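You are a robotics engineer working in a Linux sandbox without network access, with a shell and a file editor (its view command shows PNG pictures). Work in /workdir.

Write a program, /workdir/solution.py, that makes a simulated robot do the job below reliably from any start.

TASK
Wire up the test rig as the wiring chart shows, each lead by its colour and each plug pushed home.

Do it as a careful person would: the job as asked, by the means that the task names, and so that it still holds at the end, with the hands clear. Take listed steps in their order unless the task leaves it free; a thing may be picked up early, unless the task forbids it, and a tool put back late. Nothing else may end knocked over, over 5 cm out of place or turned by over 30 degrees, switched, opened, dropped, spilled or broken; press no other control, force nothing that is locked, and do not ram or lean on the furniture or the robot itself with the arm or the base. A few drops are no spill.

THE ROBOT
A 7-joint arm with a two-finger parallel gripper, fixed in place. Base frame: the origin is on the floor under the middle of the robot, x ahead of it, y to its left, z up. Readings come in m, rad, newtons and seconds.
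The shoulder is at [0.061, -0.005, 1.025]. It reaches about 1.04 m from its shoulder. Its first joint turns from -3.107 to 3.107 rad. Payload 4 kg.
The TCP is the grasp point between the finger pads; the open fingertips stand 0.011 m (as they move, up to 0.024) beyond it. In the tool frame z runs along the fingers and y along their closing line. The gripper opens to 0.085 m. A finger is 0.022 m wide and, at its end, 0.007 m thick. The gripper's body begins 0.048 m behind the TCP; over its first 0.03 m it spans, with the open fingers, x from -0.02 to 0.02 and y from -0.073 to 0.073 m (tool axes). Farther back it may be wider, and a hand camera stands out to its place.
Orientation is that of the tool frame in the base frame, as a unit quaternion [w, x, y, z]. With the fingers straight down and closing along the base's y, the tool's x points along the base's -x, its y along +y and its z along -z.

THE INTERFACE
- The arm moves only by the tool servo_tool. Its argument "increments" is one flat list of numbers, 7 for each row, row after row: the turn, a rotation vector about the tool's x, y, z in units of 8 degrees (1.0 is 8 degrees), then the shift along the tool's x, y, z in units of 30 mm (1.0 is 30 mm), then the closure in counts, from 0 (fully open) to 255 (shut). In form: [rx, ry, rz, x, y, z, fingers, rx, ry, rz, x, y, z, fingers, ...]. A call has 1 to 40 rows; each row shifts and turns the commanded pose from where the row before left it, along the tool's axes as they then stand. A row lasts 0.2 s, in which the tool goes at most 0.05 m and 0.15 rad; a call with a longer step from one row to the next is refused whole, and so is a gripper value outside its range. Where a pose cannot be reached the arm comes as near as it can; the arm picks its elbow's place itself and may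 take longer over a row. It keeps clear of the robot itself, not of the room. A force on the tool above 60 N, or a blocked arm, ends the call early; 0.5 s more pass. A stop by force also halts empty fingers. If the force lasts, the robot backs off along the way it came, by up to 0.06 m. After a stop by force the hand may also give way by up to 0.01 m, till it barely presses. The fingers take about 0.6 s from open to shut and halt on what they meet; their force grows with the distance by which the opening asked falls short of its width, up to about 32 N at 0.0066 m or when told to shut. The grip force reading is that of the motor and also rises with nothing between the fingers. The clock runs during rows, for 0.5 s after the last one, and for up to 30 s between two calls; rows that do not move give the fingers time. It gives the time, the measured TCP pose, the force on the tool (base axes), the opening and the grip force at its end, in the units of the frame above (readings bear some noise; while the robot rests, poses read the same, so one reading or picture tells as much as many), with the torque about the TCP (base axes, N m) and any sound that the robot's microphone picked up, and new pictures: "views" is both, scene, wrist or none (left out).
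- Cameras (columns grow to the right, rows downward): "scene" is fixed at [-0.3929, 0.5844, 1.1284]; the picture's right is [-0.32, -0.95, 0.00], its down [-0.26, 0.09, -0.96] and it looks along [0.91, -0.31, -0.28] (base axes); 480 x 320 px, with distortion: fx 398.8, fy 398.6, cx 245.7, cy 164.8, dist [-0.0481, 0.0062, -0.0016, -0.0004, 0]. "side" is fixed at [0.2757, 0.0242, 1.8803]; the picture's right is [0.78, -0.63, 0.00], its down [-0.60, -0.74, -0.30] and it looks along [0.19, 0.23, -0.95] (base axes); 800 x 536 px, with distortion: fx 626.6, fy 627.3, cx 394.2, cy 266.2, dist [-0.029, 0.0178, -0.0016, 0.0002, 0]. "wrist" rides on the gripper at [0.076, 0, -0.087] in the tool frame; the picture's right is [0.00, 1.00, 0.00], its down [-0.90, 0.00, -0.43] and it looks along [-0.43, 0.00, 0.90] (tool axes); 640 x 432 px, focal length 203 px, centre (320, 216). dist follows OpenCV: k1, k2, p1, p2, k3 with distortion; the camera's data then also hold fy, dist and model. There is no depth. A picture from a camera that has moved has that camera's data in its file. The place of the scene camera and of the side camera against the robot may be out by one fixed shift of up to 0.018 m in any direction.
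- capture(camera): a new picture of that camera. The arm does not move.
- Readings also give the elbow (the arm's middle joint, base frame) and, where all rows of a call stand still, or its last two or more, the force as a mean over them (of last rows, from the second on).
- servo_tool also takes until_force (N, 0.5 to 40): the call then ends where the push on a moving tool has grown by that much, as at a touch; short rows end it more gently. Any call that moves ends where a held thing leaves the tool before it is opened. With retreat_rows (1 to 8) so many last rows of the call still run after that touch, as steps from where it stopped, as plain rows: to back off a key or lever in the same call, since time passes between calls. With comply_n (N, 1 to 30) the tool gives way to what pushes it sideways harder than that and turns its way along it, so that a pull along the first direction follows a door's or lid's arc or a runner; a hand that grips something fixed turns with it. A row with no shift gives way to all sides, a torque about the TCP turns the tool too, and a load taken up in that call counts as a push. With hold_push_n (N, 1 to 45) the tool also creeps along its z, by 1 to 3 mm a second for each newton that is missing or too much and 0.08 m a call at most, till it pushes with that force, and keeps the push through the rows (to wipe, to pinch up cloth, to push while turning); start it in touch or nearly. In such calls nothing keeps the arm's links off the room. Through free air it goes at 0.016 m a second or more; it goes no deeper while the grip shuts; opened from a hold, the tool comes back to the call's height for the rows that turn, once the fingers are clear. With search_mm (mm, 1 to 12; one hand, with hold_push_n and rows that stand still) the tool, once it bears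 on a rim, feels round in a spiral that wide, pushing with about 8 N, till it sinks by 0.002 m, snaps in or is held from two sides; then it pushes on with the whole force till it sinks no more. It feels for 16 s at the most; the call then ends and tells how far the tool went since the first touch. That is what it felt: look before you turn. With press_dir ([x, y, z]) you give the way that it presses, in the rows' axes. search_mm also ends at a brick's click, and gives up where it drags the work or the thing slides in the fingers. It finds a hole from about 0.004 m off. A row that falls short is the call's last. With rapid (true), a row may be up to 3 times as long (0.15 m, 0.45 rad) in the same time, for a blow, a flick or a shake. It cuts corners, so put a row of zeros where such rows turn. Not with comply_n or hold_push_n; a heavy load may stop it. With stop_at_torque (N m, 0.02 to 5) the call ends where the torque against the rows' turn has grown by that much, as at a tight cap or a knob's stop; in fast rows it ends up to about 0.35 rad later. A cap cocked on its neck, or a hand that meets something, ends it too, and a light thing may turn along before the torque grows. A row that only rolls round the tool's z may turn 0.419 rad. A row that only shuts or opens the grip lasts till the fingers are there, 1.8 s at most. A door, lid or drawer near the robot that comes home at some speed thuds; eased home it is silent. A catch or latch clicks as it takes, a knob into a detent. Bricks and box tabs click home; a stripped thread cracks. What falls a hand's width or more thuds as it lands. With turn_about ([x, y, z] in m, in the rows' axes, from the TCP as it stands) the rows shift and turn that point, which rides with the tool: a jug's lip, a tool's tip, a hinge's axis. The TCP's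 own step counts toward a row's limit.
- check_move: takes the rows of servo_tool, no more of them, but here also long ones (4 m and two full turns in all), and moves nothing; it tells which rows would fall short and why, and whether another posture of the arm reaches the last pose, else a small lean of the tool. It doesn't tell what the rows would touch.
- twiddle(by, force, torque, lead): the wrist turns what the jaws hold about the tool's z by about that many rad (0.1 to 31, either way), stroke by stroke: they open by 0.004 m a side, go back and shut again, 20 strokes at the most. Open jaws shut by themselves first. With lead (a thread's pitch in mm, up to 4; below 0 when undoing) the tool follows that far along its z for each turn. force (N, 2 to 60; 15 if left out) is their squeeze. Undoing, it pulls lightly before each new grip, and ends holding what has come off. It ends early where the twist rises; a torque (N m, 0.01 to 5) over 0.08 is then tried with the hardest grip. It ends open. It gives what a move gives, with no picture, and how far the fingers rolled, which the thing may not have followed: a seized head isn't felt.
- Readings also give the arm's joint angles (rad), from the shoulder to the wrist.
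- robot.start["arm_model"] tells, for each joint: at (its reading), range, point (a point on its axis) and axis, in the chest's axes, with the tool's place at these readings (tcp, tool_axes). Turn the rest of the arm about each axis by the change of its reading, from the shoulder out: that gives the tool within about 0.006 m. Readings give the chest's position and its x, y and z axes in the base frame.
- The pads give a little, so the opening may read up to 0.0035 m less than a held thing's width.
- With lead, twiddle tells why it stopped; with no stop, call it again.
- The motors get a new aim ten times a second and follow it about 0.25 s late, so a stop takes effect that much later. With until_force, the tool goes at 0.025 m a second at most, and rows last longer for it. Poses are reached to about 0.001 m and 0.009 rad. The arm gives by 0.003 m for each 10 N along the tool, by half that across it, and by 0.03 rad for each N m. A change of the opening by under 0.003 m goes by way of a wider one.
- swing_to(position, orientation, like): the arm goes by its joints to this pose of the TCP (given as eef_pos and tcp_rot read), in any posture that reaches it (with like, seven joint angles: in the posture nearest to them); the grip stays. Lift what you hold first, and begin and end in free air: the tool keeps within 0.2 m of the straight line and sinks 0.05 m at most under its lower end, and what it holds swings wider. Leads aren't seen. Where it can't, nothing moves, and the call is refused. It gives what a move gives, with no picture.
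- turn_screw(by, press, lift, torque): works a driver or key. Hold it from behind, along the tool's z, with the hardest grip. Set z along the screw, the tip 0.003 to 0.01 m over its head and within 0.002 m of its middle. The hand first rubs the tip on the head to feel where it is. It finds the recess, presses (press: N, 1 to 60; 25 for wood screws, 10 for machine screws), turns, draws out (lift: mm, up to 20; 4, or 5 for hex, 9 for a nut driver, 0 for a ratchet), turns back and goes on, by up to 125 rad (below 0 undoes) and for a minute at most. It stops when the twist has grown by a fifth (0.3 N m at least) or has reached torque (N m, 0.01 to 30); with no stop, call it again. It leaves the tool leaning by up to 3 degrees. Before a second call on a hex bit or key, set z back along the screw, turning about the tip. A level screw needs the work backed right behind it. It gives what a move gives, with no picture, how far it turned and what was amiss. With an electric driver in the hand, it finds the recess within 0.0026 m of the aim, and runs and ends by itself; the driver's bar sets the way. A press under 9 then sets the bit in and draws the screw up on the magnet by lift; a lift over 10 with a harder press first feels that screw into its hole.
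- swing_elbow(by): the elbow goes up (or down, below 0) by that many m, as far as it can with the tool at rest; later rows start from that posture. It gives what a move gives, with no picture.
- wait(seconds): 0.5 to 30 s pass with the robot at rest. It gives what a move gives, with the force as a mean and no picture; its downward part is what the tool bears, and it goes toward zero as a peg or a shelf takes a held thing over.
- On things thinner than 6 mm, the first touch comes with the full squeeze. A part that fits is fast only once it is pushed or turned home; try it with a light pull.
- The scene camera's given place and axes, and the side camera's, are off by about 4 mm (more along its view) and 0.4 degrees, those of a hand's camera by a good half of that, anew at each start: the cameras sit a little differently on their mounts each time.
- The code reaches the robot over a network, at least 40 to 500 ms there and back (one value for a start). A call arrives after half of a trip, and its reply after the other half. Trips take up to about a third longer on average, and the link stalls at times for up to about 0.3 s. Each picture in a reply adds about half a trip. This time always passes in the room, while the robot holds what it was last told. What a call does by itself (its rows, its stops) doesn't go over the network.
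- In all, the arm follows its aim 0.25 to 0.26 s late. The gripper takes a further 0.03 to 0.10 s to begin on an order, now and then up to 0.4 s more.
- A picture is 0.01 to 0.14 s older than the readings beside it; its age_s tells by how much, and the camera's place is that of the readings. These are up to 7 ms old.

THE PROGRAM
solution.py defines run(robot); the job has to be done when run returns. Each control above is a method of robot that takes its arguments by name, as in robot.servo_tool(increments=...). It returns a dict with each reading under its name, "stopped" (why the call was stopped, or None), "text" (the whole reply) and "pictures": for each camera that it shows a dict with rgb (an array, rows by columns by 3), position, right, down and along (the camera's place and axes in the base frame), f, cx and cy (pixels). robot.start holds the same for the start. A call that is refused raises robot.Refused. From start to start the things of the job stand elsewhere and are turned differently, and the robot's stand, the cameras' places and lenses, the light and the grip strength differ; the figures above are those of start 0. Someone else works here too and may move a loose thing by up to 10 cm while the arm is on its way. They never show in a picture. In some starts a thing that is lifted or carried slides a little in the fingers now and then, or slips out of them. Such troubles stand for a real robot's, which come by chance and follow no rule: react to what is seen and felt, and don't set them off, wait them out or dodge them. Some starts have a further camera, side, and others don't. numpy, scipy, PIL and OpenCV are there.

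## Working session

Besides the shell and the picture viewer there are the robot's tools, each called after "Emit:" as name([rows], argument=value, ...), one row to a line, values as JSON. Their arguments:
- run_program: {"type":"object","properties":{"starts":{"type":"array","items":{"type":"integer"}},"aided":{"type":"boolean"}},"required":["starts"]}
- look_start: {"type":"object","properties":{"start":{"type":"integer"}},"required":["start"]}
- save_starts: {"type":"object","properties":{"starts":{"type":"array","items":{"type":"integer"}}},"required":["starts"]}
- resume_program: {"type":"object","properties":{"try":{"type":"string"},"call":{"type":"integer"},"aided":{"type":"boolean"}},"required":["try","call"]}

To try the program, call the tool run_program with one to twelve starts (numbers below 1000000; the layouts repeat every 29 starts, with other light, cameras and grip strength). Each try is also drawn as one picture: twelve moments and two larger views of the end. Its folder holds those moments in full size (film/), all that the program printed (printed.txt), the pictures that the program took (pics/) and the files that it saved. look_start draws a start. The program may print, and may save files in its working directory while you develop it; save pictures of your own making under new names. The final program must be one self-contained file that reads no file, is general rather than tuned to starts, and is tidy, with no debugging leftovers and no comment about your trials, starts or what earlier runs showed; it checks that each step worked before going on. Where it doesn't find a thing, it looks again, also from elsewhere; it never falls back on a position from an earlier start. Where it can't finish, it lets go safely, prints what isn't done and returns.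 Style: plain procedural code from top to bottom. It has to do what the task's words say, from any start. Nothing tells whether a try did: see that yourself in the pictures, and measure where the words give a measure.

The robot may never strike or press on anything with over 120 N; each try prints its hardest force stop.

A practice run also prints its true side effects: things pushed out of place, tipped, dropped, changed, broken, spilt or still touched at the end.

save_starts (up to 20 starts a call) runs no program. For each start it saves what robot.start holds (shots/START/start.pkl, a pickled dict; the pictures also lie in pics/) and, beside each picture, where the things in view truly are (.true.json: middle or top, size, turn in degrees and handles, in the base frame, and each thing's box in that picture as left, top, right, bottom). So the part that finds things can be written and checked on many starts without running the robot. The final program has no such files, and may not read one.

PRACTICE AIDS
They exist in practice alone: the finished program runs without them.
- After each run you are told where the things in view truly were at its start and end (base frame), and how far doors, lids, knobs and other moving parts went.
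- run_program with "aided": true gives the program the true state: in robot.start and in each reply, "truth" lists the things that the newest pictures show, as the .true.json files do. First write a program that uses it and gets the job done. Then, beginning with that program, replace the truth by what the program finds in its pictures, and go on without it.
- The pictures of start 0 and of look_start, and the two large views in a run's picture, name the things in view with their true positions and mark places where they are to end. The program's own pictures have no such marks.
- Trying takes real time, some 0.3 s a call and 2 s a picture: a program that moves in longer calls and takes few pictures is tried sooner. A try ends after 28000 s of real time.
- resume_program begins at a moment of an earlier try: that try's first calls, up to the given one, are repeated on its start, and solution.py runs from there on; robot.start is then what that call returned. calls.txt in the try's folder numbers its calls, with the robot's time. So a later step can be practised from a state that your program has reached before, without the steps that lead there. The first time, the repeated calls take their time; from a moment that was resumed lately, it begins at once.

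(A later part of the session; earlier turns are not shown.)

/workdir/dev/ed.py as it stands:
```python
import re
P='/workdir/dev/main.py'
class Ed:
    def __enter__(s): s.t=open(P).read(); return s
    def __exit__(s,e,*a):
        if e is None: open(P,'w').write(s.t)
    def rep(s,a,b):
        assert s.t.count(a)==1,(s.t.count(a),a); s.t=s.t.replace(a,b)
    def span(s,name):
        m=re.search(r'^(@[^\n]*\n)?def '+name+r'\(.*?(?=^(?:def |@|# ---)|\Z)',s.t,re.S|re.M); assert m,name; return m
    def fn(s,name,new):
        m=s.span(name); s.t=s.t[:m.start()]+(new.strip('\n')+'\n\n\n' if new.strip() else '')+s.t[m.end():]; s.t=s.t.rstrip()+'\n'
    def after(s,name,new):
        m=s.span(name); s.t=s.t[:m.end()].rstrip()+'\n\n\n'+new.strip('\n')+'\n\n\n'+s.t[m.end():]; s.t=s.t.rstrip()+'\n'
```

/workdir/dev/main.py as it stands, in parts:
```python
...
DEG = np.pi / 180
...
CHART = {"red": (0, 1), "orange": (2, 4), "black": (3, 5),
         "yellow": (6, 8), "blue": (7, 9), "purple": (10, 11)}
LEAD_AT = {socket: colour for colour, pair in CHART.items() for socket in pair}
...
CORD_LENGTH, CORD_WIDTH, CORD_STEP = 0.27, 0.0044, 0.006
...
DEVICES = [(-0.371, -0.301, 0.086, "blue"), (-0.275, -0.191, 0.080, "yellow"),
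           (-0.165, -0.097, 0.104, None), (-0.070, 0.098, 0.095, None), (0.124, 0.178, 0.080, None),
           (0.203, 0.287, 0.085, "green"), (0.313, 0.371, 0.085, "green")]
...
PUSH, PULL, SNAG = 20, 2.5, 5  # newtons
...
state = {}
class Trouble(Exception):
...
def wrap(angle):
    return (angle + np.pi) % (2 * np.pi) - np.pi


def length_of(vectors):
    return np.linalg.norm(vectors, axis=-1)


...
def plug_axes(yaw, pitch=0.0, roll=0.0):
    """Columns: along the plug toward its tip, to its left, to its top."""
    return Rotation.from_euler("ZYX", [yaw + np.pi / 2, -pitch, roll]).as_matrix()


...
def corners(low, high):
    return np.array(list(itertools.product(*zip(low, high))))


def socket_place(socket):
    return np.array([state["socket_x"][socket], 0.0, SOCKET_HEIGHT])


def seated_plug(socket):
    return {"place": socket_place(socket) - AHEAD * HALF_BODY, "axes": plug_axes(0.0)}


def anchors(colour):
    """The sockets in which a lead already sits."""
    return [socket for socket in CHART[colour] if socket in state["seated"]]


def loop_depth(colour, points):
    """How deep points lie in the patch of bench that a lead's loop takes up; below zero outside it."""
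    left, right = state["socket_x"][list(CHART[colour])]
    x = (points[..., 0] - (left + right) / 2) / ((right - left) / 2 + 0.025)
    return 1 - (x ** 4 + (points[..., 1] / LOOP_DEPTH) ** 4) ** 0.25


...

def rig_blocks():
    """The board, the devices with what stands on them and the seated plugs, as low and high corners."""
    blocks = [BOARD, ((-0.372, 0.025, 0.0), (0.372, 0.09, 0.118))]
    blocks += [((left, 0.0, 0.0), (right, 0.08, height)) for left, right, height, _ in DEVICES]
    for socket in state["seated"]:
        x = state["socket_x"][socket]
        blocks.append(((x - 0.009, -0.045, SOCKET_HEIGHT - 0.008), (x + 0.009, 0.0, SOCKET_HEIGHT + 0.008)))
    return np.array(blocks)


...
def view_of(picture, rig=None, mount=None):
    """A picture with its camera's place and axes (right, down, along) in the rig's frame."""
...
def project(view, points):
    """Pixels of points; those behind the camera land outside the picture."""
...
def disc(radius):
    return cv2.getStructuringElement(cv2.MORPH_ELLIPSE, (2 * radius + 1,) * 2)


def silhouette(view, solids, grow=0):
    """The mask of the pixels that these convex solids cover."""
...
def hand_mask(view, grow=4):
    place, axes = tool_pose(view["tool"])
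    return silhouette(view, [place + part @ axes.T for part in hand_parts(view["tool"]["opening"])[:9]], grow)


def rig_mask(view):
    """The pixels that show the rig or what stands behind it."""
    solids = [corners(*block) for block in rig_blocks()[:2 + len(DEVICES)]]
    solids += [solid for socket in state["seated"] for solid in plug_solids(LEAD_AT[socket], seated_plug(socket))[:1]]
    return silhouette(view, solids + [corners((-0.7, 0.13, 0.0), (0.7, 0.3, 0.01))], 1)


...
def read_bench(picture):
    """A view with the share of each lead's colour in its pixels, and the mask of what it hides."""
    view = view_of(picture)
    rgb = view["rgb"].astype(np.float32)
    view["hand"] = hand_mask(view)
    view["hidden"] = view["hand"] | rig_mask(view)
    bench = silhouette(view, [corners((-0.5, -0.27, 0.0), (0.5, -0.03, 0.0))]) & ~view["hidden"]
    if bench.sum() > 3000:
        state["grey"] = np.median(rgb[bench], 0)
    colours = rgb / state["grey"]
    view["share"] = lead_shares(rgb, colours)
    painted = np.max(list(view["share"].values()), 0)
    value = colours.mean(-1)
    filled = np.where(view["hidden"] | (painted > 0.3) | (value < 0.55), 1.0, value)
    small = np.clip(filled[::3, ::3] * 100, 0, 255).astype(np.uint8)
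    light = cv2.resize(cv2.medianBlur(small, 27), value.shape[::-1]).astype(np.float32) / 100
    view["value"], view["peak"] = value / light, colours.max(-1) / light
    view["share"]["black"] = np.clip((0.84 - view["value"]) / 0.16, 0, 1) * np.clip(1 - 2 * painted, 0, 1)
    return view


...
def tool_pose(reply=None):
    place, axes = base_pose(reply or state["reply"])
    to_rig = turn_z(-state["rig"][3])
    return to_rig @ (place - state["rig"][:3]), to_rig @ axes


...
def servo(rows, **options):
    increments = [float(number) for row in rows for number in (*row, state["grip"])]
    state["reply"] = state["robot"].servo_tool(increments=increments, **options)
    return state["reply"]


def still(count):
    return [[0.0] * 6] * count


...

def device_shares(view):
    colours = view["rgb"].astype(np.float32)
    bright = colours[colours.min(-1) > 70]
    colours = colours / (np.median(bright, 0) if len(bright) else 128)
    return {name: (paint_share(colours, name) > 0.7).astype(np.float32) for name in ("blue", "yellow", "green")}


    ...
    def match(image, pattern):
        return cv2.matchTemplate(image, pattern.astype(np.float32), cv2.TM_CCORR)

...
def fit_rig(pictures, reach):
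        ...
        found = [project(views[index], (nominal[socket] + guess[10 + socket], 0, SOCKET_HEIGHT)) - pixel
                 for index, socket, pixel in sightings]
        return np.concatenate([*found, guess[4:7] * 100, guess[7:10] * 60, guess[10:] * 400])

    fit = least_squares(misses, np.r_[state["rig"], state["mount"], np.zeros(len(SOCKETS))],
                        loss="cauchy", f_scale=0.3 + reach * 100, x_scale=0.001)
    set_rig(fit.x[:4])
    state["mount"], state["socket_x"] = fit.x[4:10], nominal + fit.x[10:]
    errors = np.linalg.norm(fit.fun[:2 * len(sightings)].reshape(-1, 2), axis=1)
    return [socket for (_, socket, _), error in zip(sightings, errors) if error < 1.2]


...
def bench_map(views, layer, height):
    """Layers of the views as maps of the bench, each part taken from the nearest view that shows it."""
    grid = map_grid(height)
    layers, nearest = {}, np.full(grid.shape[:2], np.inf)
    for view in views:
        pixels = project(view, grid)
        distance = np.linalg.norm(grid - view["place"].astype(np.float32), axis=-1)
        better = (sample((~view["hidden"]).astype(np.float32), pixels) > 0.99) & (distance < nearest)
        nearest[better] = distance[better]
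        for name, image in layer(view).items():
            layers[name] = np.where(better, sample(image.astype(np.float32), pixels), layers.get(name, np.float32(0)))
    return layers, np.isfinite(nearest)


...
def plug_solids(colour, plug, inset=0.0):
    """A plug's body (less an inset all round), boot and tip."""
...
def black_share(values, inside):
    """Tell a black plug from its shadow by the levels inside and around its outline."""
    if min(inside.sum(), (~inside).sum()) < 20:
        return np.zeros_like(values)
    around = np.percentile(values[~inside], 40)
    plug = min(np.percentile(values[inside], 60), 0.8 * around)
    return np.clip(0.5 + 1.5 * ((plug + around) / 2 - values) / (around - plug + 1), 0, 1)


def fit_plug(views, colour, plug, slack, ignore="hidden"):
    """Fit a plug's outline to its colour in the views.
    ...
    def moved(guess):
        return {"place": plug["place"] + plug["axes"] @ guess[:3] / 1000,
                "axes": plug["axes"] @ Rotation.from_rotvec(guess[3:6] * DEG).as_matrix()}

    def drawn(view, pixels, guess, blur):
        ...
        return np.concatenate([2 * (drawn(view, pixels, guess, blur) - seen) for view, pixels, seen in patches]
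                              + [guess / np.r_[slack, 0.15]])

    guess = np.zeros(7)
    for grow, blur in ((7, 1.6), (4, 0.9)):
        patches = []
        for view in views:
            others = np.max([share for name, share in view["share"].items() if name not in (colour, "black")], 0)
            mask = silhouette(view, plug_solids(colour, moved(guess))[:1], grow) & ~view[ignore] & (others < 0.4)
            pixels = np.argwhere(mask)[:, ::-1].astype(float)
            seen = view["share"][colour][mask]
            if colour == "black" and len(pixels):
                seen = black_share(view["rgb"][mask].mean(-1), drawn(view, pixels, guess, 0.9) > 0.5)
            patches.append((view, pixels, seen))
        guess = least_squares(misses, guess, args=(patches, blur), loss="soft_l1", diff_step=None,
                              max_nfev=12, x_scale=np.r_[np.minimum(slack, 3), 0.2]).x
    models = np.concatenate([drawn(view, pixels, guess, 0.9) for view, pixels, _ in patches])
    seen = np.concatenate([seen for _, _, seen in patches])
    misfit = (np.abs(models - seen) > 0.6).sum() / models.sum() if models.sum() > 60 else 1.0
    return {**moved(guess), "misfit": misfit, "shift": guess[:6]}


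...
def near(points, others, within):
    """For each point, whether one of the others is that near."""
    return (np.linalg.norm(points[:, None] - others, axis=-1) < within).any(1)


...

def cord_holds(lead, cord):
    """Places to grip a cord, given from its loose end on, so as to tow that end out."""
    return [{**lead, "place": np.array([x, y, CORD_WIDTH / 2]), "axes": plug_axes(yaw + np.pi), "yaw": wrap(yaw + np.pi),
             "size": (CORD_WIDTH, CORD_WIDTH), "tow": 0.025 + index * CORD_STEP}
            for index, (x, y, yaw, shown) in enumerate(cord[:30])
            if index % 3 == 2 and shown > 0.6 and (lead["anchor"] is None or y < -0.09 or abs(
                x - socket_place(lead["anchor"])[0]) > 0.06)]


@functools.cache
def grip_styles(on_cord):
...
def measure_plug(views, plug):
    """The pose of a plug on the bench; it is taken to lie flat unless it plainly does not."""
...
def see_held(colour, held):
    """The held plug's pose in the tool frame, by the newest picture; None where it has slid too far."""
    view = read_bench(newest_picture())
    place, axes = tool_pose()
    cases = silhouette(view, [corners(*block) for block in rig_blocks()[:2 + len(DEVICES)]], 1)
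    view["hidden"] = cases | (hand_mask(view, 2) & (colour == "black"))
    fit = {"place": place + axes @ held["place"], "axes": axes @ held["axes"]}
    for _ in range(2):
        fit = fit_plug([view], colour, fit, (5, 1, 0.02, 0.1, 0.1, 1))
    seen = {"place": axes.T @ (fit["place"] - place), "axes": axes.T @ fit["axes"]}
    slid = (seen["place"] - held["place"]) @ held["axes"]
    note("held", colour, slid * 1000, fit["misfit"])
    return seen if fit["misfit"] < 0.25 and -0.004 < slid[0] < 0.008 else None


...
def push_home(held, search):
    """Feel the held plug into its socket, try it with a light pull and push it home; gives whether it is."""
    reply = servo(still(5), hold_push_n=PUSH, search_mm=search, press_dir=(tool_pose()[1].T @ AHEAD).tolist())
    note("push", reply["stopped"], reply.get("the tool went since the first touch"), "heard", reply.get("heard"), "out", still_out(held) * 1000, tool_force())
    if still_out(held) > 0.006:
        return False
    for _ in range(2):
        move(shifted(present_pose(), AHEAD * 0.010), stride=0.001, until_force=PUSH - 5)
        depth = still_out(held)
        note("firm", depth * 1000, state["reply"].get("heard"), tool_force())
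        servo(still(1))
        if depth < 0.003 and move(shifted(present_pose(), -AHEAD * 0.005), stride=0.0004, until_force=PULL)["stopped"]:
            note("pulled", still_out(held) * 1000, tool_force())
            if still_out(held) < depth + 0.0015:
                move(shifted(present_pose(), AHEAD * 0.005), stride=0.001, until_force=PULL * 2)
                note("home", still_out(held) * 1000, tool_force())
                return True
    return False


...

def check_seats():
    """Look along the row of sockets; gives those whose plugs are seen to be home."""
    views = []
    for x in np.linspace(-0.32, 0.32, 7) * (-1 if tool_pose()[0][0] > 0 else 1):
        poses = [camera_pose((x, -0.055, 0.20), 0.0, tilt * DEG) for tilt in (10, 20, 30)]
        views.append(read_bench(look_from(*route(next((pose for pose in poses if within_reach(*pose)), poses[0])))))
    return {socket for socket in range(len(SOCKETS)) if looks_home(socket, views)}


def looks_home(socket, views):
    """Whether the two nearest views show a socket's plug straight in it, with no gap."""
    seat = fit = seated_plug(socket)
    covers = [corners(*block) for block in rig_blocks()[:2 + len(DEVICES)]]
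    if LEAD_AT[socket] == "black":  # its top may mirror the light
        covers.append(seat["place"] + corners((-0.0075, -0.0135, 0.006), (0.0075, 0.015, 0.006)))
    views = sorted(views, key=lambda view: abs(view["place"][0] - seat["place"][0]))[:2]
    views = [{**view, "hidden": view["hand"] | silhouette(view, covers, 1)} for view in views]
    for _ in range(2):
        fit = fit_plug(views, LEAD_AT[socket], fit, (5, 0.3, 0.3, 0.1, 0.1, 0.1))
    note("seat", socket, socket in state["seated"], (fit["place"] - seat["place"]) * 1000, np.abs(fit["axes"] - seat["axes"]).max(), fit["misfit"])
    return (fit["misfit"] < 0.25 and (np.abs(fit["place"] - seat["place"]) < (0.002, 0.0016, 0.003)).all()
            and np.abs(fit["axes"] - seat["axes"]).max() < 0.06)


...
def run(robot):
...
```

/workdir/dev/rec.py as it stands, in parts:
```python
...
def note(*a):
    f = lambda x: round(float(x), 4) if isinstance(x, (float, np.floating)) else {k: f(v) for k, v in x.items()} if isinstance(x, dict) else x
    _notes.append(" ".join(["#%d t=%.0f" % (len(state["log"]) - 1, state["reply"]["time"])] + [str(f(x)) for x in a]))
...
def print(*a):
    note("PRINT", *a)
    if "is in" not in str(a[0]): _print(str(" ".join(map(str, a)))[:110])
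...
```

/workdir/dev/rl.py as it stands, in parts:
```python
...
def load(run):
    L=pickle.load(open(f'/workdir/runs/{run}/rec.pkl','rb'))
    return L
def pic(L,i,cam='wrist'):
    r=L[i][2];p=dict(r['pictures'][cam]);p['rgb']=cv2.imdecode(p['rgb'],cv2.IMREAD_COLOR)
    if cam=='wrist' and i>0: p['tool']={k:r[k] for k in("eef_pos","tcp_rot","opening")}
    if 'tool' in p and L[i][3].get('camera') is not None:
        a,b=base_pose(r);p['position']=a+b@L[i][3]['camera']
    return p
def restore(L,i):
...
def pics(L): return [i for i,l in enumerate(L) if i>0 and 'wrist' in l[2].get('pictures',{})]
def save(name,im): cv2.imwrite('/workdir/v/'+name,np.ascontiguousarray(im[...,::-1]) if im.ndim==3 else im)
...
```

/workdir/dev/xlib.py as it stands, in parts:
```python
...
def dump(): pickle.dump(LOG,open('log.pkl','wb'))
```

View /workdir/v/a.png

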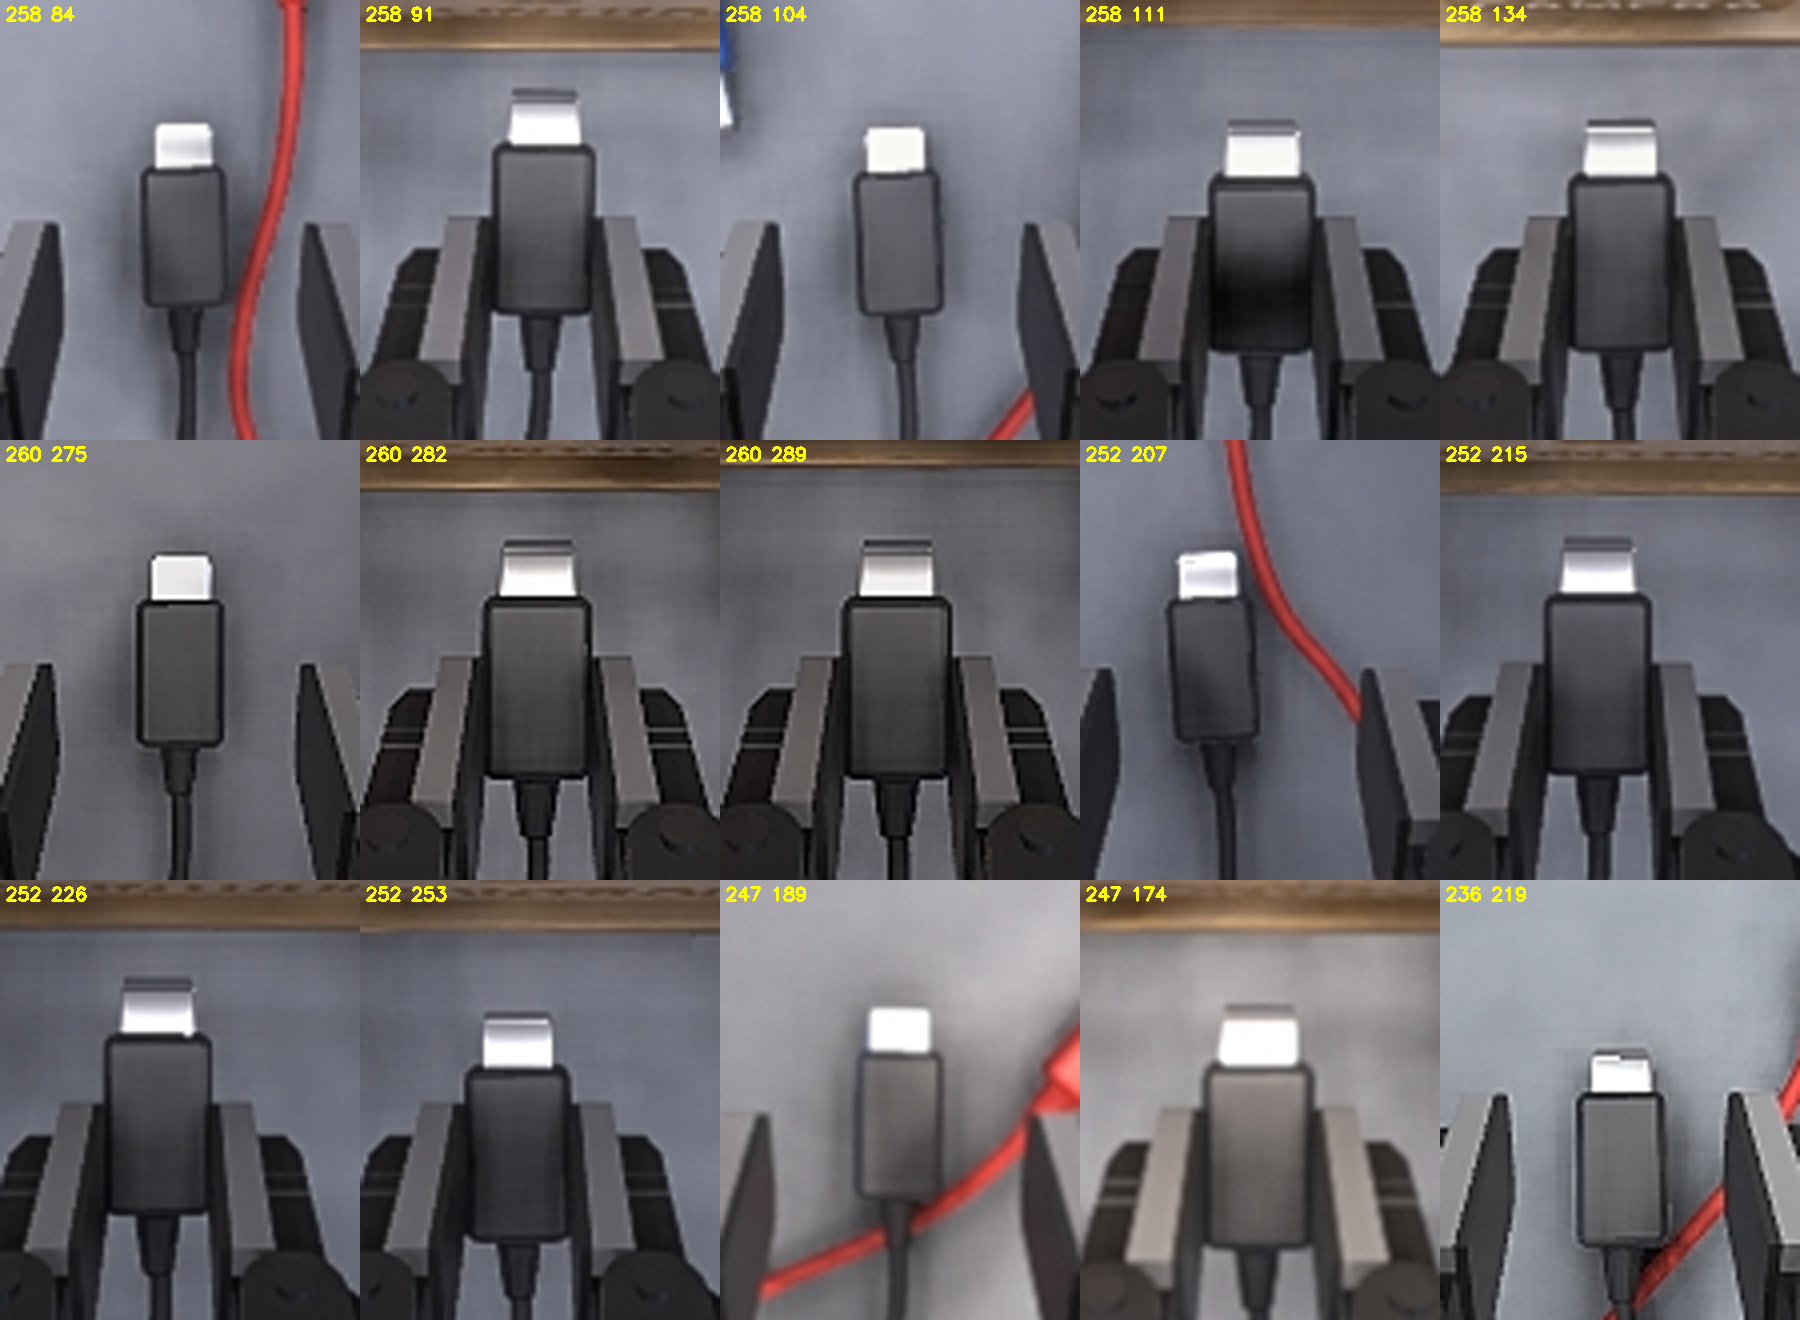

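```bash
cd /workdir/dev; cat > h1.py <<'EOF'
# black see_held / measure_plug offline: truth from the following seated push
from rl import *
import glob,os,re
from multiprocessing import Pool
def cases(run):
    L=load(run);out=[]
    N=open(f'../runs/{run}/notes.txt').read().split('\n')
    for k,l in enumerate(N):
        m=re.match(r'#(\d+) t=\d+ held black',l)
        if m:
            i=int(m[1]);true=None
            m2=re.match(r'#(\d+) t=\d+ push .* heard snap',N[k+1])
            if m2:
                j=int(m2[1]);restore(L,j);p,a=tool_pose()
                true=-(p[1]) # tool y at seat
                out.append(('held',run,i,pic(L,i),{**L[i][3]},L[i][2],(p,a),L[0][2]['arm_model'],L[0][2]['chest position']))
        m=re.match(r'#(\d+) t=\d+ measure black \[(.*?)\]',l)
        if m:
            i=int(m[1]);I=[j for j in pics(L) if j<=i][-2:]
            m3=re.search(r'plan black \d+ \[.*?\] yaw (-?\d+)',N[k+1])
            out.append(('measure',run,i,[pic(L,j) for j in I],{**L[i][3]},L[i][2],(np.array(m[2].split(),float),m3 and int(m3[1])),L[0][2]['arm_model'],L[0][2]['chest position']))
    return out
if __name__=='__main__':
    R=sum(Pool(2).map(cases,[p.split('/')[-1] for p in sorted(glob.glob('../runs/01[567]_*'))]),[])
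    pickle.dump(R,open('/tmp/black.pkl','wb'));print(len(R))
EOF
python3 h1.py
cat > h2.py <<'EOF'
from rl import *
from multiprocessing import Pool
R=pickle.load(open('/tmp/black.pkl','rb'))
def setup(c):
    L=[(0,0,{'arm_model':c[7],'chest position':c[8]},0),(0,0,c[5],c[4])];restore(L,1)
def job(c):
    setup(c);log=[];M.note=lambda *a:log.append(a)
    if c[0]=='held':
        p,a=c[6];place,axes=tool_pose()
        s=min((3,5),key=lambda s:abs(state['socket_x'][s]-p[0]))
        seat=seated_plug(s);true={'place':a.T@(seat['place']-p)*(1,0,1),'axes':axes.T@seat['axes']}
        M.newest_picture=lambda:c[3];e=[]
        for off in(-.003,0,.002):
            h={**true,'place':true['place']+true['axes'][:,0]*off};see_held('black',h)
            e.append((log[-1][2][0]+off*1000,log[-1][3]))
        return c[:3],np.array(e).T
    views=[read_bench(p) for p in c[3]];place,yaw=c[6]
    if yaw is None:
        cands=[q for q in state['loose'] if q['colour']=='black'];q=min(cands,key=lambda q:length_of(q['place']-place));ax=q['axes']
    else: ax=plug_axes(yaw*DEG)
    res=[]
    for off in((0,0,0),(.003,-.003,0)):
        try: measure_plug(views,{'colour':'black','place':place+off,'axes':ax})
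        except Trouble: pass
        res.append(((log[-1][2]-place)@ax)[:2].tolist()+[log[-1][3]/1000,log[-1][-1]/1000])
    return c[:3],np.array(res)*1000
O=Pool(2).map(job,[c for c in R if c[0] in sys.argv[1:]])
H=[o for o in O if o[0][0]=='held']
if H:
    E=np.array([o[1] for o in H]);print('held',len(H),'err pct',np.percentile(E[:,0],[0,5,50,95,100]),'misfit',np.percentile(E[:,1],[50,90,100]))
    for o in H:
        if abs(o[1][0]).max()>1.5 or o[1][1].max()>.15: print(o[0],o[1].round(2).tolist())
H=[o for o in O if o[0][0]=='measure']
if H:
    E=np.array([o[1] for o in H]);print('measure',len(H),'misfit',np.percentile(E[:,:,2],[50,75,90,100]),'spread',np.percentile(length_of(E[:,0,:2]-E[:,1,:2]),[50,90,100]))
    for o in H:
        if o[1][:,2].max()>.2 or abs(o[1][:,:2]).max()>2: print(o[0],o[1].round(2).tolist())
EOF
time python3 h2.py held measure
```

```text
201multiprocessing.pool.RemoteTraceback: 
"""
Traceback (most recent call last):
  File "/workdir/dev/h2.py", line 19, in job
    cands=[q for q in state['loose'] if q['colour']=='black'];q=min(cands,key=lambda q:length_of(q['place']-place));ax=q['axes']
                                                                ~~~^^^^^^^^^^^^^^^^^^^^^^^^^^^^^^^^^^^^^^^^^^^^^^^^
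ValueError: min() iterable argument is empty
"""

The above exception was the direct cause of the following exception:

Traceback (most recent call last):
  File "/workdir/dev/h2.py", line 27, in <module>
    O=Pool(2).map(job,[c for c in R if c[0] in sys.argv[1:]])
ValueError: min() iterable argument is empty

real	5m35.565s
user	10m47.476s
sys	0m2.784s
```

```bash
cd /workdir/dev; python3 - <<'EOF'
s=open('h2.py').read()
s=s.replace("q=min(cands,key=lambda q:length_of(q['place']-place));ax=q['axes']","\n        if not cands: return ('x',),0\n        q=min(cands,key=lambda q:length_of(q['place']-place));ax=q['axes']").replace("if q['colour']=='black'];\n","if q['colour']=='black']\n")
s="import os\nos.environ['OMP_NUM_THREADS']=os.environ['OPENBLAS_NUM_THREADS']='1'\n"+s.replace("R=pickle","cv2.setNumThreads(1)\nR=pickle",1)
open('h2.py','w').write(s)
EOF
time python3 h2.py held
python3 - <<'EOF'
from ed import *
with Ed() as e:
    e.after('plug_solids','''def without_gloss(view, area):
    """A view's brightness, with the pale patches in an area dimmed to the dark rim that encloses them."""
    brightness = view["rgb"].mean(-1, dtype=np.float32)
    dimmed = brightness * ~area
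    for _ in range(50):
        dimmed = np.minimum(cv2.dilate(dimmed, disc(1)), brightness)
    return dimmed
''')
    e.rep('''            mask = silhouette(view, plug_solids(colour, moved(guess))[:1], grow) & ~view[ignore] & (others < 0.4)
''','''            body = plug_solids(colour, moved(guess))[:1]
            mask = silhouette(view, body, grow) & ~view[ignore] & (others < 0.4)
''')
    e.rep('''                seen = black_share(view["rgb"][mask].mean(-1), drawn(view, pixels, guess, 0.9) > 0.5)
''','''                brightness = without_gloss(view, silhouette(view, body, 14))
                seen = black_share(brightness[mask], drawn(view, pixels, guess, 0.9) > 0.5)
''')
EOF
time python3 h2.py held
```

```text
held 82 err pct [-8.102 -1.004 -0.511  0.17   1.043] misfit [0.008 0.041 0.24 ]
('held', '015_start204', 313) [[-5.75, -0.14, -0.14], [0.14, 0.1, 0.1]]
('held', '016_start247', 495) [[-8.1, -0.86, -0.86], [0.24, 0.18, 0.18]]
('held', '017_start260', 282) [[-3.73, -0.07, -0.07], [0.23, 0.09, 0.09]]
held 82 err pct [-1.291 -0.939 -0.534  0.17   1.058] misfit [0.001 0.004 0.007]
real	1m29.672s
user	2m40.063s
sys	0m1.620s

real	1m39.600s
user	2m59.701s
sys	0m0.746s
```

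```bash
cd /workdir/dev; time python3 h2.py measure
```

```text
measure 110 misfit [0.047 0.073 0.144 0.851] spread [ 0.     0.011 11.11 ]
('measure', '015_start207', 212) [[4.31, 0.82, 0.03, 0.0], [-6.51, 3.34, 0.85, 0.0]]
('measure', '015_start207', 387) [[0.36, 0.61, 0.22, 0.0], [0.36, 0.61, 0.22, 0.0]]
('measure', '015_start207', 705) [[-0.4, 0.03, 0.32, 0.0], [-0.88, -0.15, 0.34, 0.0]]
('measure', '015_start216', 67) [[2.36, 0.09, 0.06, 0.0], [2.36, 0.09, 0.06, 0.0]]
('measure', '016_start252', 207) [[3.27, -0.31, 0.23, 0.0], [3.28, -0.33, 0.22, 0.0]]
('measure', '017_start236', 232) [[2.24, 1.43, 0.04, 0.0], [2.24, 1.43, 0.04, 0.0]]
('measure', '017_start247', 189) [[6.05, -0.52, 0.43, 0.0], [5.07, -0.43, 0.44, 0.0]]
('measure', '017_start247', 202) [[8.5, -0.8, 0.1, 0.0], [6.96, -0.75, 0.3, 0.0]]
('measure', '017_start247', 229) [[5.78, -0.1, 0.24, 0.0], [5.77, -0.1, 0.24, 0.0]]
('measure', '017_start258', 84) [[4.15, 0.11, 0.07, 0.0], [4.15, 0.11, 0.07, 0.0]]
('measure', '017_start260', 275) [[4.32, -0.34, 0.01, 0.0], [4.32, -0.34, 0.01, 0.0]]
real	2m55.785s
user	5m35.436s
sys	0m0.585s
```

```bash
cd /workdir/dev; cat > h3.py <<'EOF'
from rl import *
R=pickle.load(open('/tmp/black.pkl','rb'))
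def setup(c):
    L=[(0,0,{'arm_model':c[7],'chest position':c[8]},0),(0,0,c[5],c[4])];restore(L,1)
rows=[]
for c in R:
    if c[0]=='measure' and f'{c[1]}:{c[2]}' in sys.argv[1:]:
        setup(c);views=[read_bench(p) for p in c[3]];place,yaw=c[6]
        ax=plug_axes(yaw*DEG) if yaw is not None else min([q for q in state['loose'] if q['colour']=='black'],key=lambda q:length_of(q['place']-place))['axes']
        f=fit_plug(views,'black',{'place':place,'axes':ax},(10,10,.05,.1,.1,20));f=fit_plug(views,'black',f,(3,3,.05,.1,.1,5));print(c[1:3],f['misfit'])
        row=[]
        for v in views:
            x,y=project(v,f['place']).astype(int);S=plug_solids('black',f)
            g=without_gloss(v,silhouette(v,S[:1],14));ins=silhouette(v,S[:2]);mask=silhouette(v,S[:1],4)&~v['hidden']
            sh=np.zeros_like(g);sh[mask]=black_share(g[mask],ins[mask])
            for im in(v['rgb'],np.dstack([g]*3).astype('u1'),np.dstack([sh*255,sh*255,sh*255]).astype('u1')):
                c2=cv2.resize(np.ascontiguousarray(im[y-35:y+35,x-35:x+35]),None,fx=4,fy=4,interpolation=cv2.INTER_NEAREST)
                cv2.polylines(c2,[cv2.convexHull(((project(v,S[0])-(x-35,y-35)+.5)*4).astype(np.int32))],True,(0,255,0),1)
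                row.append(c2)
        rows.append(np.hstack(row))
save('a.png',np.vstack(rows))
EOF
python3 h3.py 015_start207:387 015_start207:705 016_start252:207 017_start247:189 017_start247:229
```

```text
('015_start207', 387) 0.21899836147965968
('015_start207', 705) 0.32259094951263195
('016_start252', 207) 0.22760824466592375
('017_start247', 189) 0.4312673523222772
('017_start247', 229) 0.23545937862514912
```

View /workdir/v/a.png

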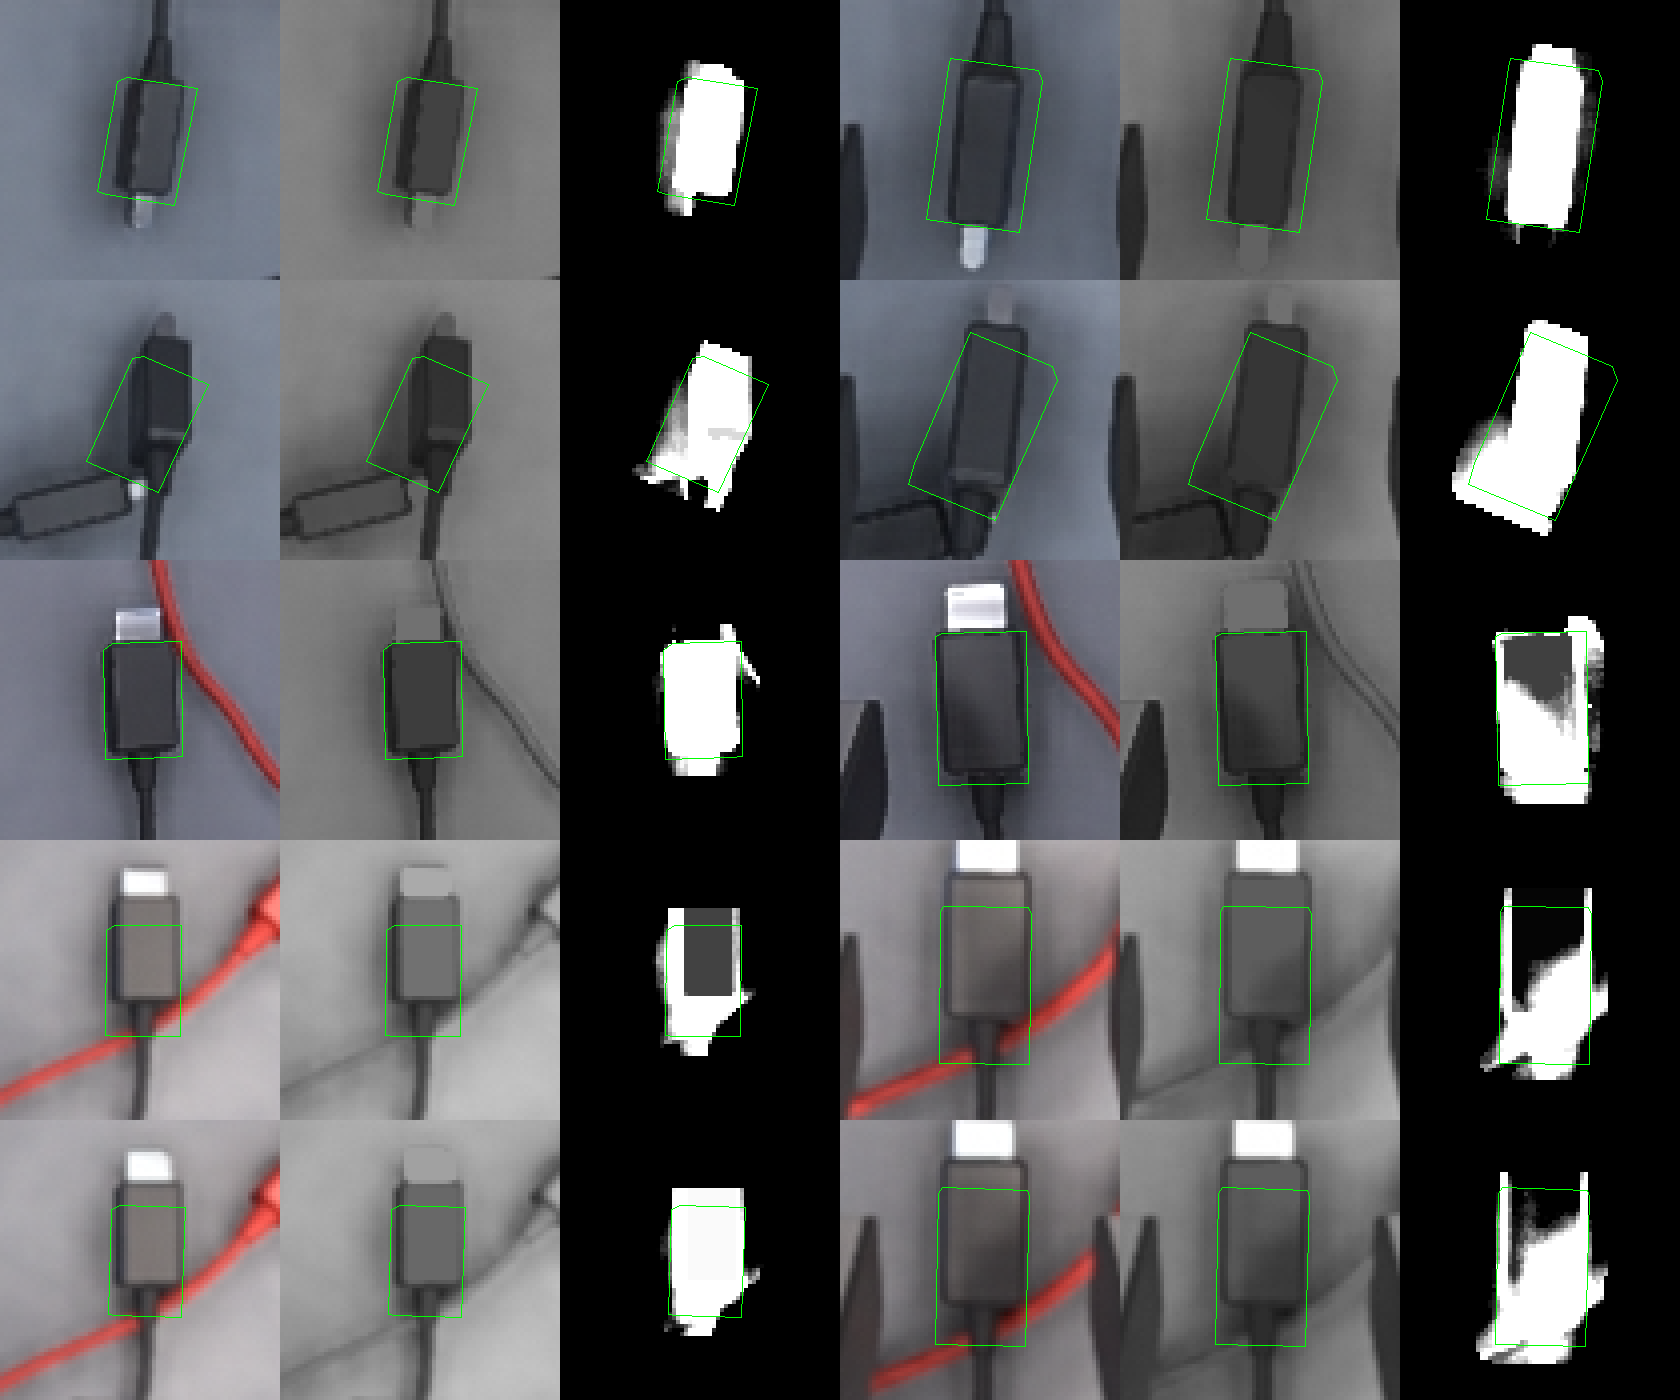

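```bash
cd /workdir/dev; python3 - <<'EOF'
s=open('h2.py').read()
s=s.replace("def setup(c):","""PA,PI=map(float,os.environ.get('P','40,60').split(','))
def bs(values, inside):
    if min(inside.sum(), (~inside).sum()) < 20:
        return np.zeros_like(values)
    around = np.percentile(values[~inside], PA)
    plug = min(np.percentile(values[inside], PI), 0.8 * around)
    return np.clip(0.5 + 1.5 * ((plug + around) / 2 - values) / (around - plug + 1), 0, 1)
M.black_share=bs
def setup(c):""")
open('h2.py','w').write(s)
EOF
for p in 55,75 65,75 50,85; do echo == $p; P=$p python3 h2.py measure; done
```

```text
== 55,75
measure 110 misfit [0.055 0.075 0.11  0.243] spread [0.    0.012 4.886]
('measure', '015_start207', 212) [[3.74, 1.12, 0.03, 0.0], [3.74, 1.12, 0.03, 0.0]]
('measure', '015_start207', 705) [[-1.29, 0.91, 0.24, 0.0], [-6.18, 0.92, 0.22, 0.0]]
('measure', '016_start252', 207) [[2.36, -1.14, 0.07, 0.0], [2.41, -1.12, 0.07, 0.0]]
('measure', '017_start236', 232) [[2.2, 1.43, 0.05, 0.0], [2.2, 1.43, 0.05, 0.0]]
('measure', '017_start247', 189) [[11.56, -0.56, 0.12, 0.0], [11.51, -0.55, 0.11, 0.0]]
('measure', '017_start247', 202) [[9.92, -0.59, 0.1, 0.0], [9.93, -0.59, 0.1, 0.0]]
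('measure', '017_start247', 229) [[5.91, -0.03, 0.22, 0.0], [5.87, -0.03, 0.22, 0.0]]
('measure', '017_start258', 84) [[3.69, -0.3, 0.06, 0.0], [3.69, -0.3, 0.06, 0.0]]
('measure', '017_start260', 275) [[4.3, -0.33, 0.01, 0.0], [4.3, -0.33, 0.01, 0.0]]
== 65,75
measure 110 misfit [0.058 0.079 0.112 0.194] spread [0.    0.022 2.363]
('measure', '015_start207', 212) [[3.72, 1.02, 0.03, 0.0], [3.71, 1.01, 0.03, 0.0]]
('measure', '015_start207', 705) [[-3.39, 1.23, 0.19, 0.0], [-5.75, 1.36, 0.19, 0.0]]
('measure', '016_start247', 724) [[-2.88, 1.22, 0.11, 0.0], [-2.87, 1.08, 0.11, 0.0]]
('measure', '017_start236', 232) [[2.15, 1.42, 0.06, 0.0], [2.15, 1.42, 0.06, 0.0]]
('measure', '017_start247', 189) [[11.1, -0.3, 0.12, 0.0], [10.98, -0.16, 0.11, 0.0]]
('measure', '017_start247', 202) [[9.51, -0.5, 0.09, 0.0], [9.41, -0.5, 0.09, 0.0]]
('measure', '017_start247', 229) [[7.55, 0.13, 0.18, 0.0], [7.48, 0.15, 0.16, 0.0]]
('measure', '017_start258', 84) [[3.36, -0.48, 0.06, 0.0], [3.36, -0.47, 0.06, 0.0]]
('measure', '017_start260', 275) [[4.26, -0.33, 0.01, 0.0], [4.26, -0.33, 0.01, 0.0]]
== 50,85
measure 110 misfit [0.057 0.083 0.117 0.238] spread [0.003 0.037 2.285]
('measure', '015_start207', 212) [[3.86, 1.16, 0.03, 0.0], [3.87, 1.16, 0.03, 0.0]]
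('measure', '015_start207', 705) [[-4.24, 0.94, 0.24, 0.0], [-6.51, 0.68, 0.23, 0.0]]
('measure', '016_start252', 207) [[2.36, -1.06, 0.09, 0.0], [2.53, -0.85, 0.1, 0.0]]
('measure', '017_start236', 232) [[2.22, 1.42, 0.05, 0.0], [2.21, 1.42, 0.05, 0.0]]
('measure', '017_start247', 189) [[11.62, -0.61, 0.12, 0.0], [11.73, -0.65, 0.12, 0.0]]
('measure', '017_start247', 202) [[10.13, -0.64, 0.1, 0.0], [10.07, -0.64, 0.1, 0.0]]
('measure', '017_start247', 229) [[5.83, -0.04, 0.22, 0.0], [5.8, -0.02, 0.21, 0.0]]
('measure', '017_start258', 84) [[3.58, -0.4, 0.06, 0.0], [3.54, -0.43, 0.06, 0.0]]
('measure', '017_start260', 275) [[4.3, -0.34, 0.01, 0.0], [4.3, -0.34, 0.01, 0.0]]
```

```bash
cd /workdir/dev; python3 - <<'EOF'
from ed import *
with Ed() as e:
    e.rep("np.percentile(values[~inside], 40)","np.percentile(values[~inside], 60)")
    e.rep("np.percentile(values[inside], 60)","np.percentile(values[inside], 75)")
EOF
P=60,75 python3 h2.py held
cat > s3.py <<'EOF'
import os
os.environ['OMP_NUM_THREADS']=os.environ['OPENBLAS_NUM_THREADS']='1'
from rl import *
import glob,inspect
from multiprocessing import Pool
cv2.setNumThreads(1)
src=inspect.getsource(M.looks_home).replace('def looks_home','def lh2').replace('== "black"','== "none"')
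exec(src,M.__dict__)
def job(run):
    out=[]
    M.note=lambda *a:out.append((run[:3]+run[9:],g[0],*a[1:]))
    L=load(run);I=[j for j in pics(L) if 'check_seats' in L[j][3]['where']]
    G=[I[k:k+7] for k in range(0,len(I),7)]
    for g in G[:2]+G[2:][-1:]:
        restore(L,g[0]);P=[pic(L,j) for j in g];P=[p for p in P if -.24<view_of(p)['place'][0]<.13]
        views=[read_bench(p) for p in P]
        for s in (3,5):
            for k,f in enumerate((M.looks_home,M.lh2)):
                r=f(s,views);out[-1]+=(bool(r),k)
    return out
R=sum(Pool(2).map(job,[p.split('/')[-1] for p in glob.glob('../runs/01[4567]_*')]),[])
for k in (0,1):
    Q=[r for r in R if r[-1]==k];print('variant',k,len(Q))
    for r in Q:
        if r[3]!=r[-2]: print(r[:4],r[4].round(1),round(r[5],3),round(r[6],2),r[7])
    ok=[r for r in Q if r[3] and r[-2]]
    print(np.abs([r[4] for r in ok]).max(0),max(r[5] for r in ok),max(r[6] for r in ok), min(r[6] for r in Q if not r[3]))
EOF
time python3 s3.py
```

```text
held 82 err pct [-2.072 -1.041 -0.532  0.13   1.041] misfit [0.001 0.004 0.054]
('held', '016_start247', 495) [[-2.07, -2.02, -2.0], [0.05, 0.05, 0.05]]
variant 0 146
('014121', 787, 3, True) [ 1.1 -1.   3.2] 0.0 2.78 False
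('014126', 865, 5, False) [0.7 0.8 0.2] 0.0 0.02 True
[1.6   1.015 2.865] 0.001167872417709195 0.07733219740547909 0.018838101604781263
variant 1 146
('014121', 787, 3, True) [2.  0.8 0.1] 0.001 1.48 False
('014126', 865, 5, False) [0.8 0.8 0.1] 0.0 0.08 True
('016247', 914, 5, True) [ 0.5 -0.9  3. ] 0.0 0.0 False
[1.665 1.1   2.25 ] 0.0011596348469750661 0.08177720309246778 0.07580961305162064
real	1m40.410s
user	3m6.375s
sys	0m2.336s
```

```bash
cd /workdir/dev; cat > strip.py <<'EOF'
import sys
sys.stdout.write("".join(l for l in open("/workdir/dev/main.py") if "note(" not in l))
EOF
python3 - <<'EOF'
from ed import *
with Ed() as e:
    e.rep('''    covers = [corners(*block) for block in rig_blocks()[:2 + len(DEVICES)]]
    if LEAD_AT[socket] == "black":  # its top may mirror the light
        covers.append(seat["place"] + corners((-0.0075, -0.0135, 0.006), (0.0075, 0.015, 0.006)))
''','')
    e.rep('view["hand"] | silhouette(view, covers, 1)}','view["hand"] | silhouette(view, rig_solids(), 1)}')
    e.rep('''    cases = silhouette(view, [corners(*block) for block in rig_blocks()[:2 + len(DEVICES)]], 1)
    view["hidden"] = cases | (hand_mask(view, 2) & (colour == "black"))
''','''    view["hidden"] = silhouette(view, rig_solids(), 1) | (hand_mask(view, 2) & (colour == "black"))
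''')
    e.after('rig_blocks','''def rig_solids():
    """The corners of the board and of the devices."""
    return [corners(*block) for block in rig_blocks()[:2 + len(DEVICES)]]
''')
    e.rep('''    solids = [corners(*block) for block in rig_blocks()[:2 + len(DEVICES)]]
    solids += [solid for socket in state["seated"] for solid in plug_solids(LEAD_AT[socket], seated_plug(socket))[:1]]
    return silhouette(view, solids + [corners((-0.7, 0.13, 0.0), (0.7, 0.3, 0.01))], 1)
''','''    plugs = [plug_solids(LEAD_AT[socket], seated_plug(socket))[0] for socket in state["seated"]]
    return silhouette(view, rig_solids() + plugs + [corners((-0.7, 0.13, 0.0), (0.7, 0.3, 0.01))], 1)
''')
EOF
python3 strip.py > /tmp/clean.py; awk 'length>120{print FILENAME":"FNR": "length}' /tmp/clean.py; awk 'length>120' /tmp/clean.py; grep -n "np.linalg.norm" /tmp/clean.py | wc -l; python3 -m pyflakes /tmp/clean.py 2>&1 | head; grep -n "ignore" /tmp/clean.py; wc /tmp/clean.py
python3 - <<'EOF'
import ast,re
s=open('/tmp/clean.py').read();t=ast.parse(s)
for n in t.body:
    names=[]
    if isinstance(n,ast.FunctionDef): 
        names=[n.name]
        if not ast.get_docstring(n) and n.end_lineno-n.lineno>3: print('nodoc',n.name,n.end_lineno-n.lineno)
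        st={x.id for x in ast.walk(n) if isinstance(x,ast.Name) and isinstance(x.ctx,ast.Store)}|{a.arg for x in ast.walk(n) if isinstance(x,ast.arguments) for a in x.args}
        ld={x.id for x in ast.walk(n) if isinstance(x,ast.Name) and isinstance(x.ctx,ast.Load)}
        if st-ld-{'_'}: print('unused local',n.name,st-ld-{'_'})
    elif isinstance(n,ast.Assign): names=[x.id for x in ast.walk(n) if isinstance(x,ast.Name) and isinstance(x.ctx,ast.Store)]
    for m in names:
        if len(re.findall(r'\b'+m+r'\b',s))<2: print('unused',m)
EOF
```

```text
/tmp/clean.py:126: 121
/tmp/clean.py:958: 121
/tmp/clean.py:1165: 121
    return max((loop_depth(colour, points).max(initial=-1) for colour in CHART if len(anchors(colour)) == 2), default=-1)
    return [{**lead, "place": np.array([x, y, CORD_WIDTH / 2]), "axes": plug_axes(yaw + np.pi), "yaw": wrap(yaw + np.pi),
    """The best next grip on a lead, to plug it in or to shove it aside: on a plug if it can be had, else on the cord."""
16
python3.13: No module named pyflakes
734:def fit_plug(views, colour, plug, slack, ignore="hidden"):
763:            mask = silhouette(view, body, grow) & ~view[ignore] & (others < 0.4)
 1600 10289 81016 /tmp/clean.py
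nodoc device_shares 4
unused local push_home {'reply'}
nodoc fresh_state 5
nodoc run 14
```

```bash
cd /workdir/dev; python3 - <<'EOF'
from ed import *
with Ed() as e:
    e.rep(', slack, ignore="hidden"):',', slack):')
    e.rep('~view[ignore]','~view["hidden"]')
    e.rep('''    return max((loop_depth(colour, points).max(initial=-1) for colour in CHART if len(anchors(colour)) == 2), default=-1)
''','''    finished = [colour for colour in CHART if len(anchors(colour)) == 2]
    return max((loop_depth(colour, points).max(initial=-1) for colour in finished), default=-1)
''')
    e.fn('cord_holds','''def cord_holds(lead, cord):
    """Places to grip a cord, given from its loose end on, so as to tow that end out."""
    holds = []
    for index, (x, y, yaw, shown) in enumerate(cord[:30]):
        at_socket = lead["anchor"] is not None and y >= -0.09 and abs(x - socket_place(lead["anchor"])[0]) <= 0.06
        if index % 3 == 2 and shown > 0.6 and not at_socket:
            holds.append({**lead, "place": np.array([x, y, CORD_WIDTH / 2]), "axes": plug_axes(yaw + np.pi),
                          "yaw": wrap(yaw + np.pi), "size": (CORD_WIDTH, CORD_WIDTH), "tow": 0.025 + index * CORD_STEP})
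    return holds
''')
    e.rep('"""The best next grip on a lead, to plug it in or to shove it aside: on a plug if it can be had, else on the cord."""','"""The best next grip on a lead, to plug it in or to shove it aside: on a plug if it can be, else on the cord."""')
    e.rep('''    reply = servo(still(5), hold_push_n=PUSH''','''    servo(still(5), hold_push_n=PUSH''')
    e.rep('''    note("push", reply["stopped"], reply.get("the tool went since the first touch"), "heard", reply.get("heard"),''','''    note("push", state["reply"].get("the tool went since the first touch"), "heard", state["reply"].get("heard"),''')
    e.rep('''def device_shares(view):
''','''def device_shares(view):
    """Masks of the pixels that have the colours of the devices' cases."""
''')
    e.rep('''least_squares(misses, guess, args=(patches, blur), loss="soft_l1", diff_step=None,
                              max_nfev=12, x_scale''','''least_squares(misses, guess, args=(patches, blur), loss="soft_l1", max_nfev=12,
                              x_scale''')
s=open('main.py').read()
s=s.replace('np.linalg.norm(fit.fun[:2 * len(sightings)].reshape(-1, 2), axis=1)','length_of(fit.fun[:2 * len(sightings)].reshape(-1, 2))')
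s=s.replace('np.linalg.norm(grid - view["place"].astype(np.float32), axis=-1)','length_of(grid - view["place"].astype(np.float32))')
s=s.replace('np.linalg.norm(points[:, None] - others, axis=-1)','length_of(points[:, None] - others)')
import re
out=[]
for l in s.split('\n'):
    if 'np.linalg.norm' in l and 'axis=-1' not in l and 'hole' not in l and 'rim' not in l: l=l.replace('np.linalg.norm','length_of')
    out.append(l)
open('main.py','w').write('\n'.join(out))
EOF
grep -n "np.linalg.norm" main.py; grep -n -A1 "length_of(goal - place)" main.py; cat ed.py
```

```text
77:    return np.linalg.norm(vectors, axis=-1)
552:    hole = (hole - hole.mean()) / np.linalg.norm(hole - hole.mean())
554:    rim /= np.linalg.norm(rim)
359:        count = int(np.ceil(max(length_of(goal - place) / stride,
360-                                (abs(swing) + length_of(rest)) / twist, 1e-6)))
import re
P='/workdir/dev/main.py'
class Ed:
    def __enter__(s): s.t=open(P).read(); return s
    def __exit__(s,e,*a):
        if e is None: open(P,'w').write(s.t)
    def rep(s,a,b):
        assert s.t.count(a)==1,(s.t.count(a),a); s.t=s.t.replace(a,b)
    def span(s,name):
        m=re.search(r'^(@[^\n]*\n)?def '+name+r'\(.*?(?=^(?:def |@|# ---)|\Z)',s.t,re.S|re.M); assert m,name; return m
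    def fn(s,name,new):
        m=s.span(name); s.t=s.t[:m.start()]+(new.strip('\n')+'\n\n\n' if new.strip() else '')+s.t[m.end():]; s.t=s.t.rstrip()+'\n'
    def after(s,name,new):
        m=s.span(name); s.t=s.t[:m.end()].rstrip()+'\n\n\n'+new.strip('\n')+'\n\n\n'+s.t[m.end():]; s.t=s.t.rstrip()+'\n'
```

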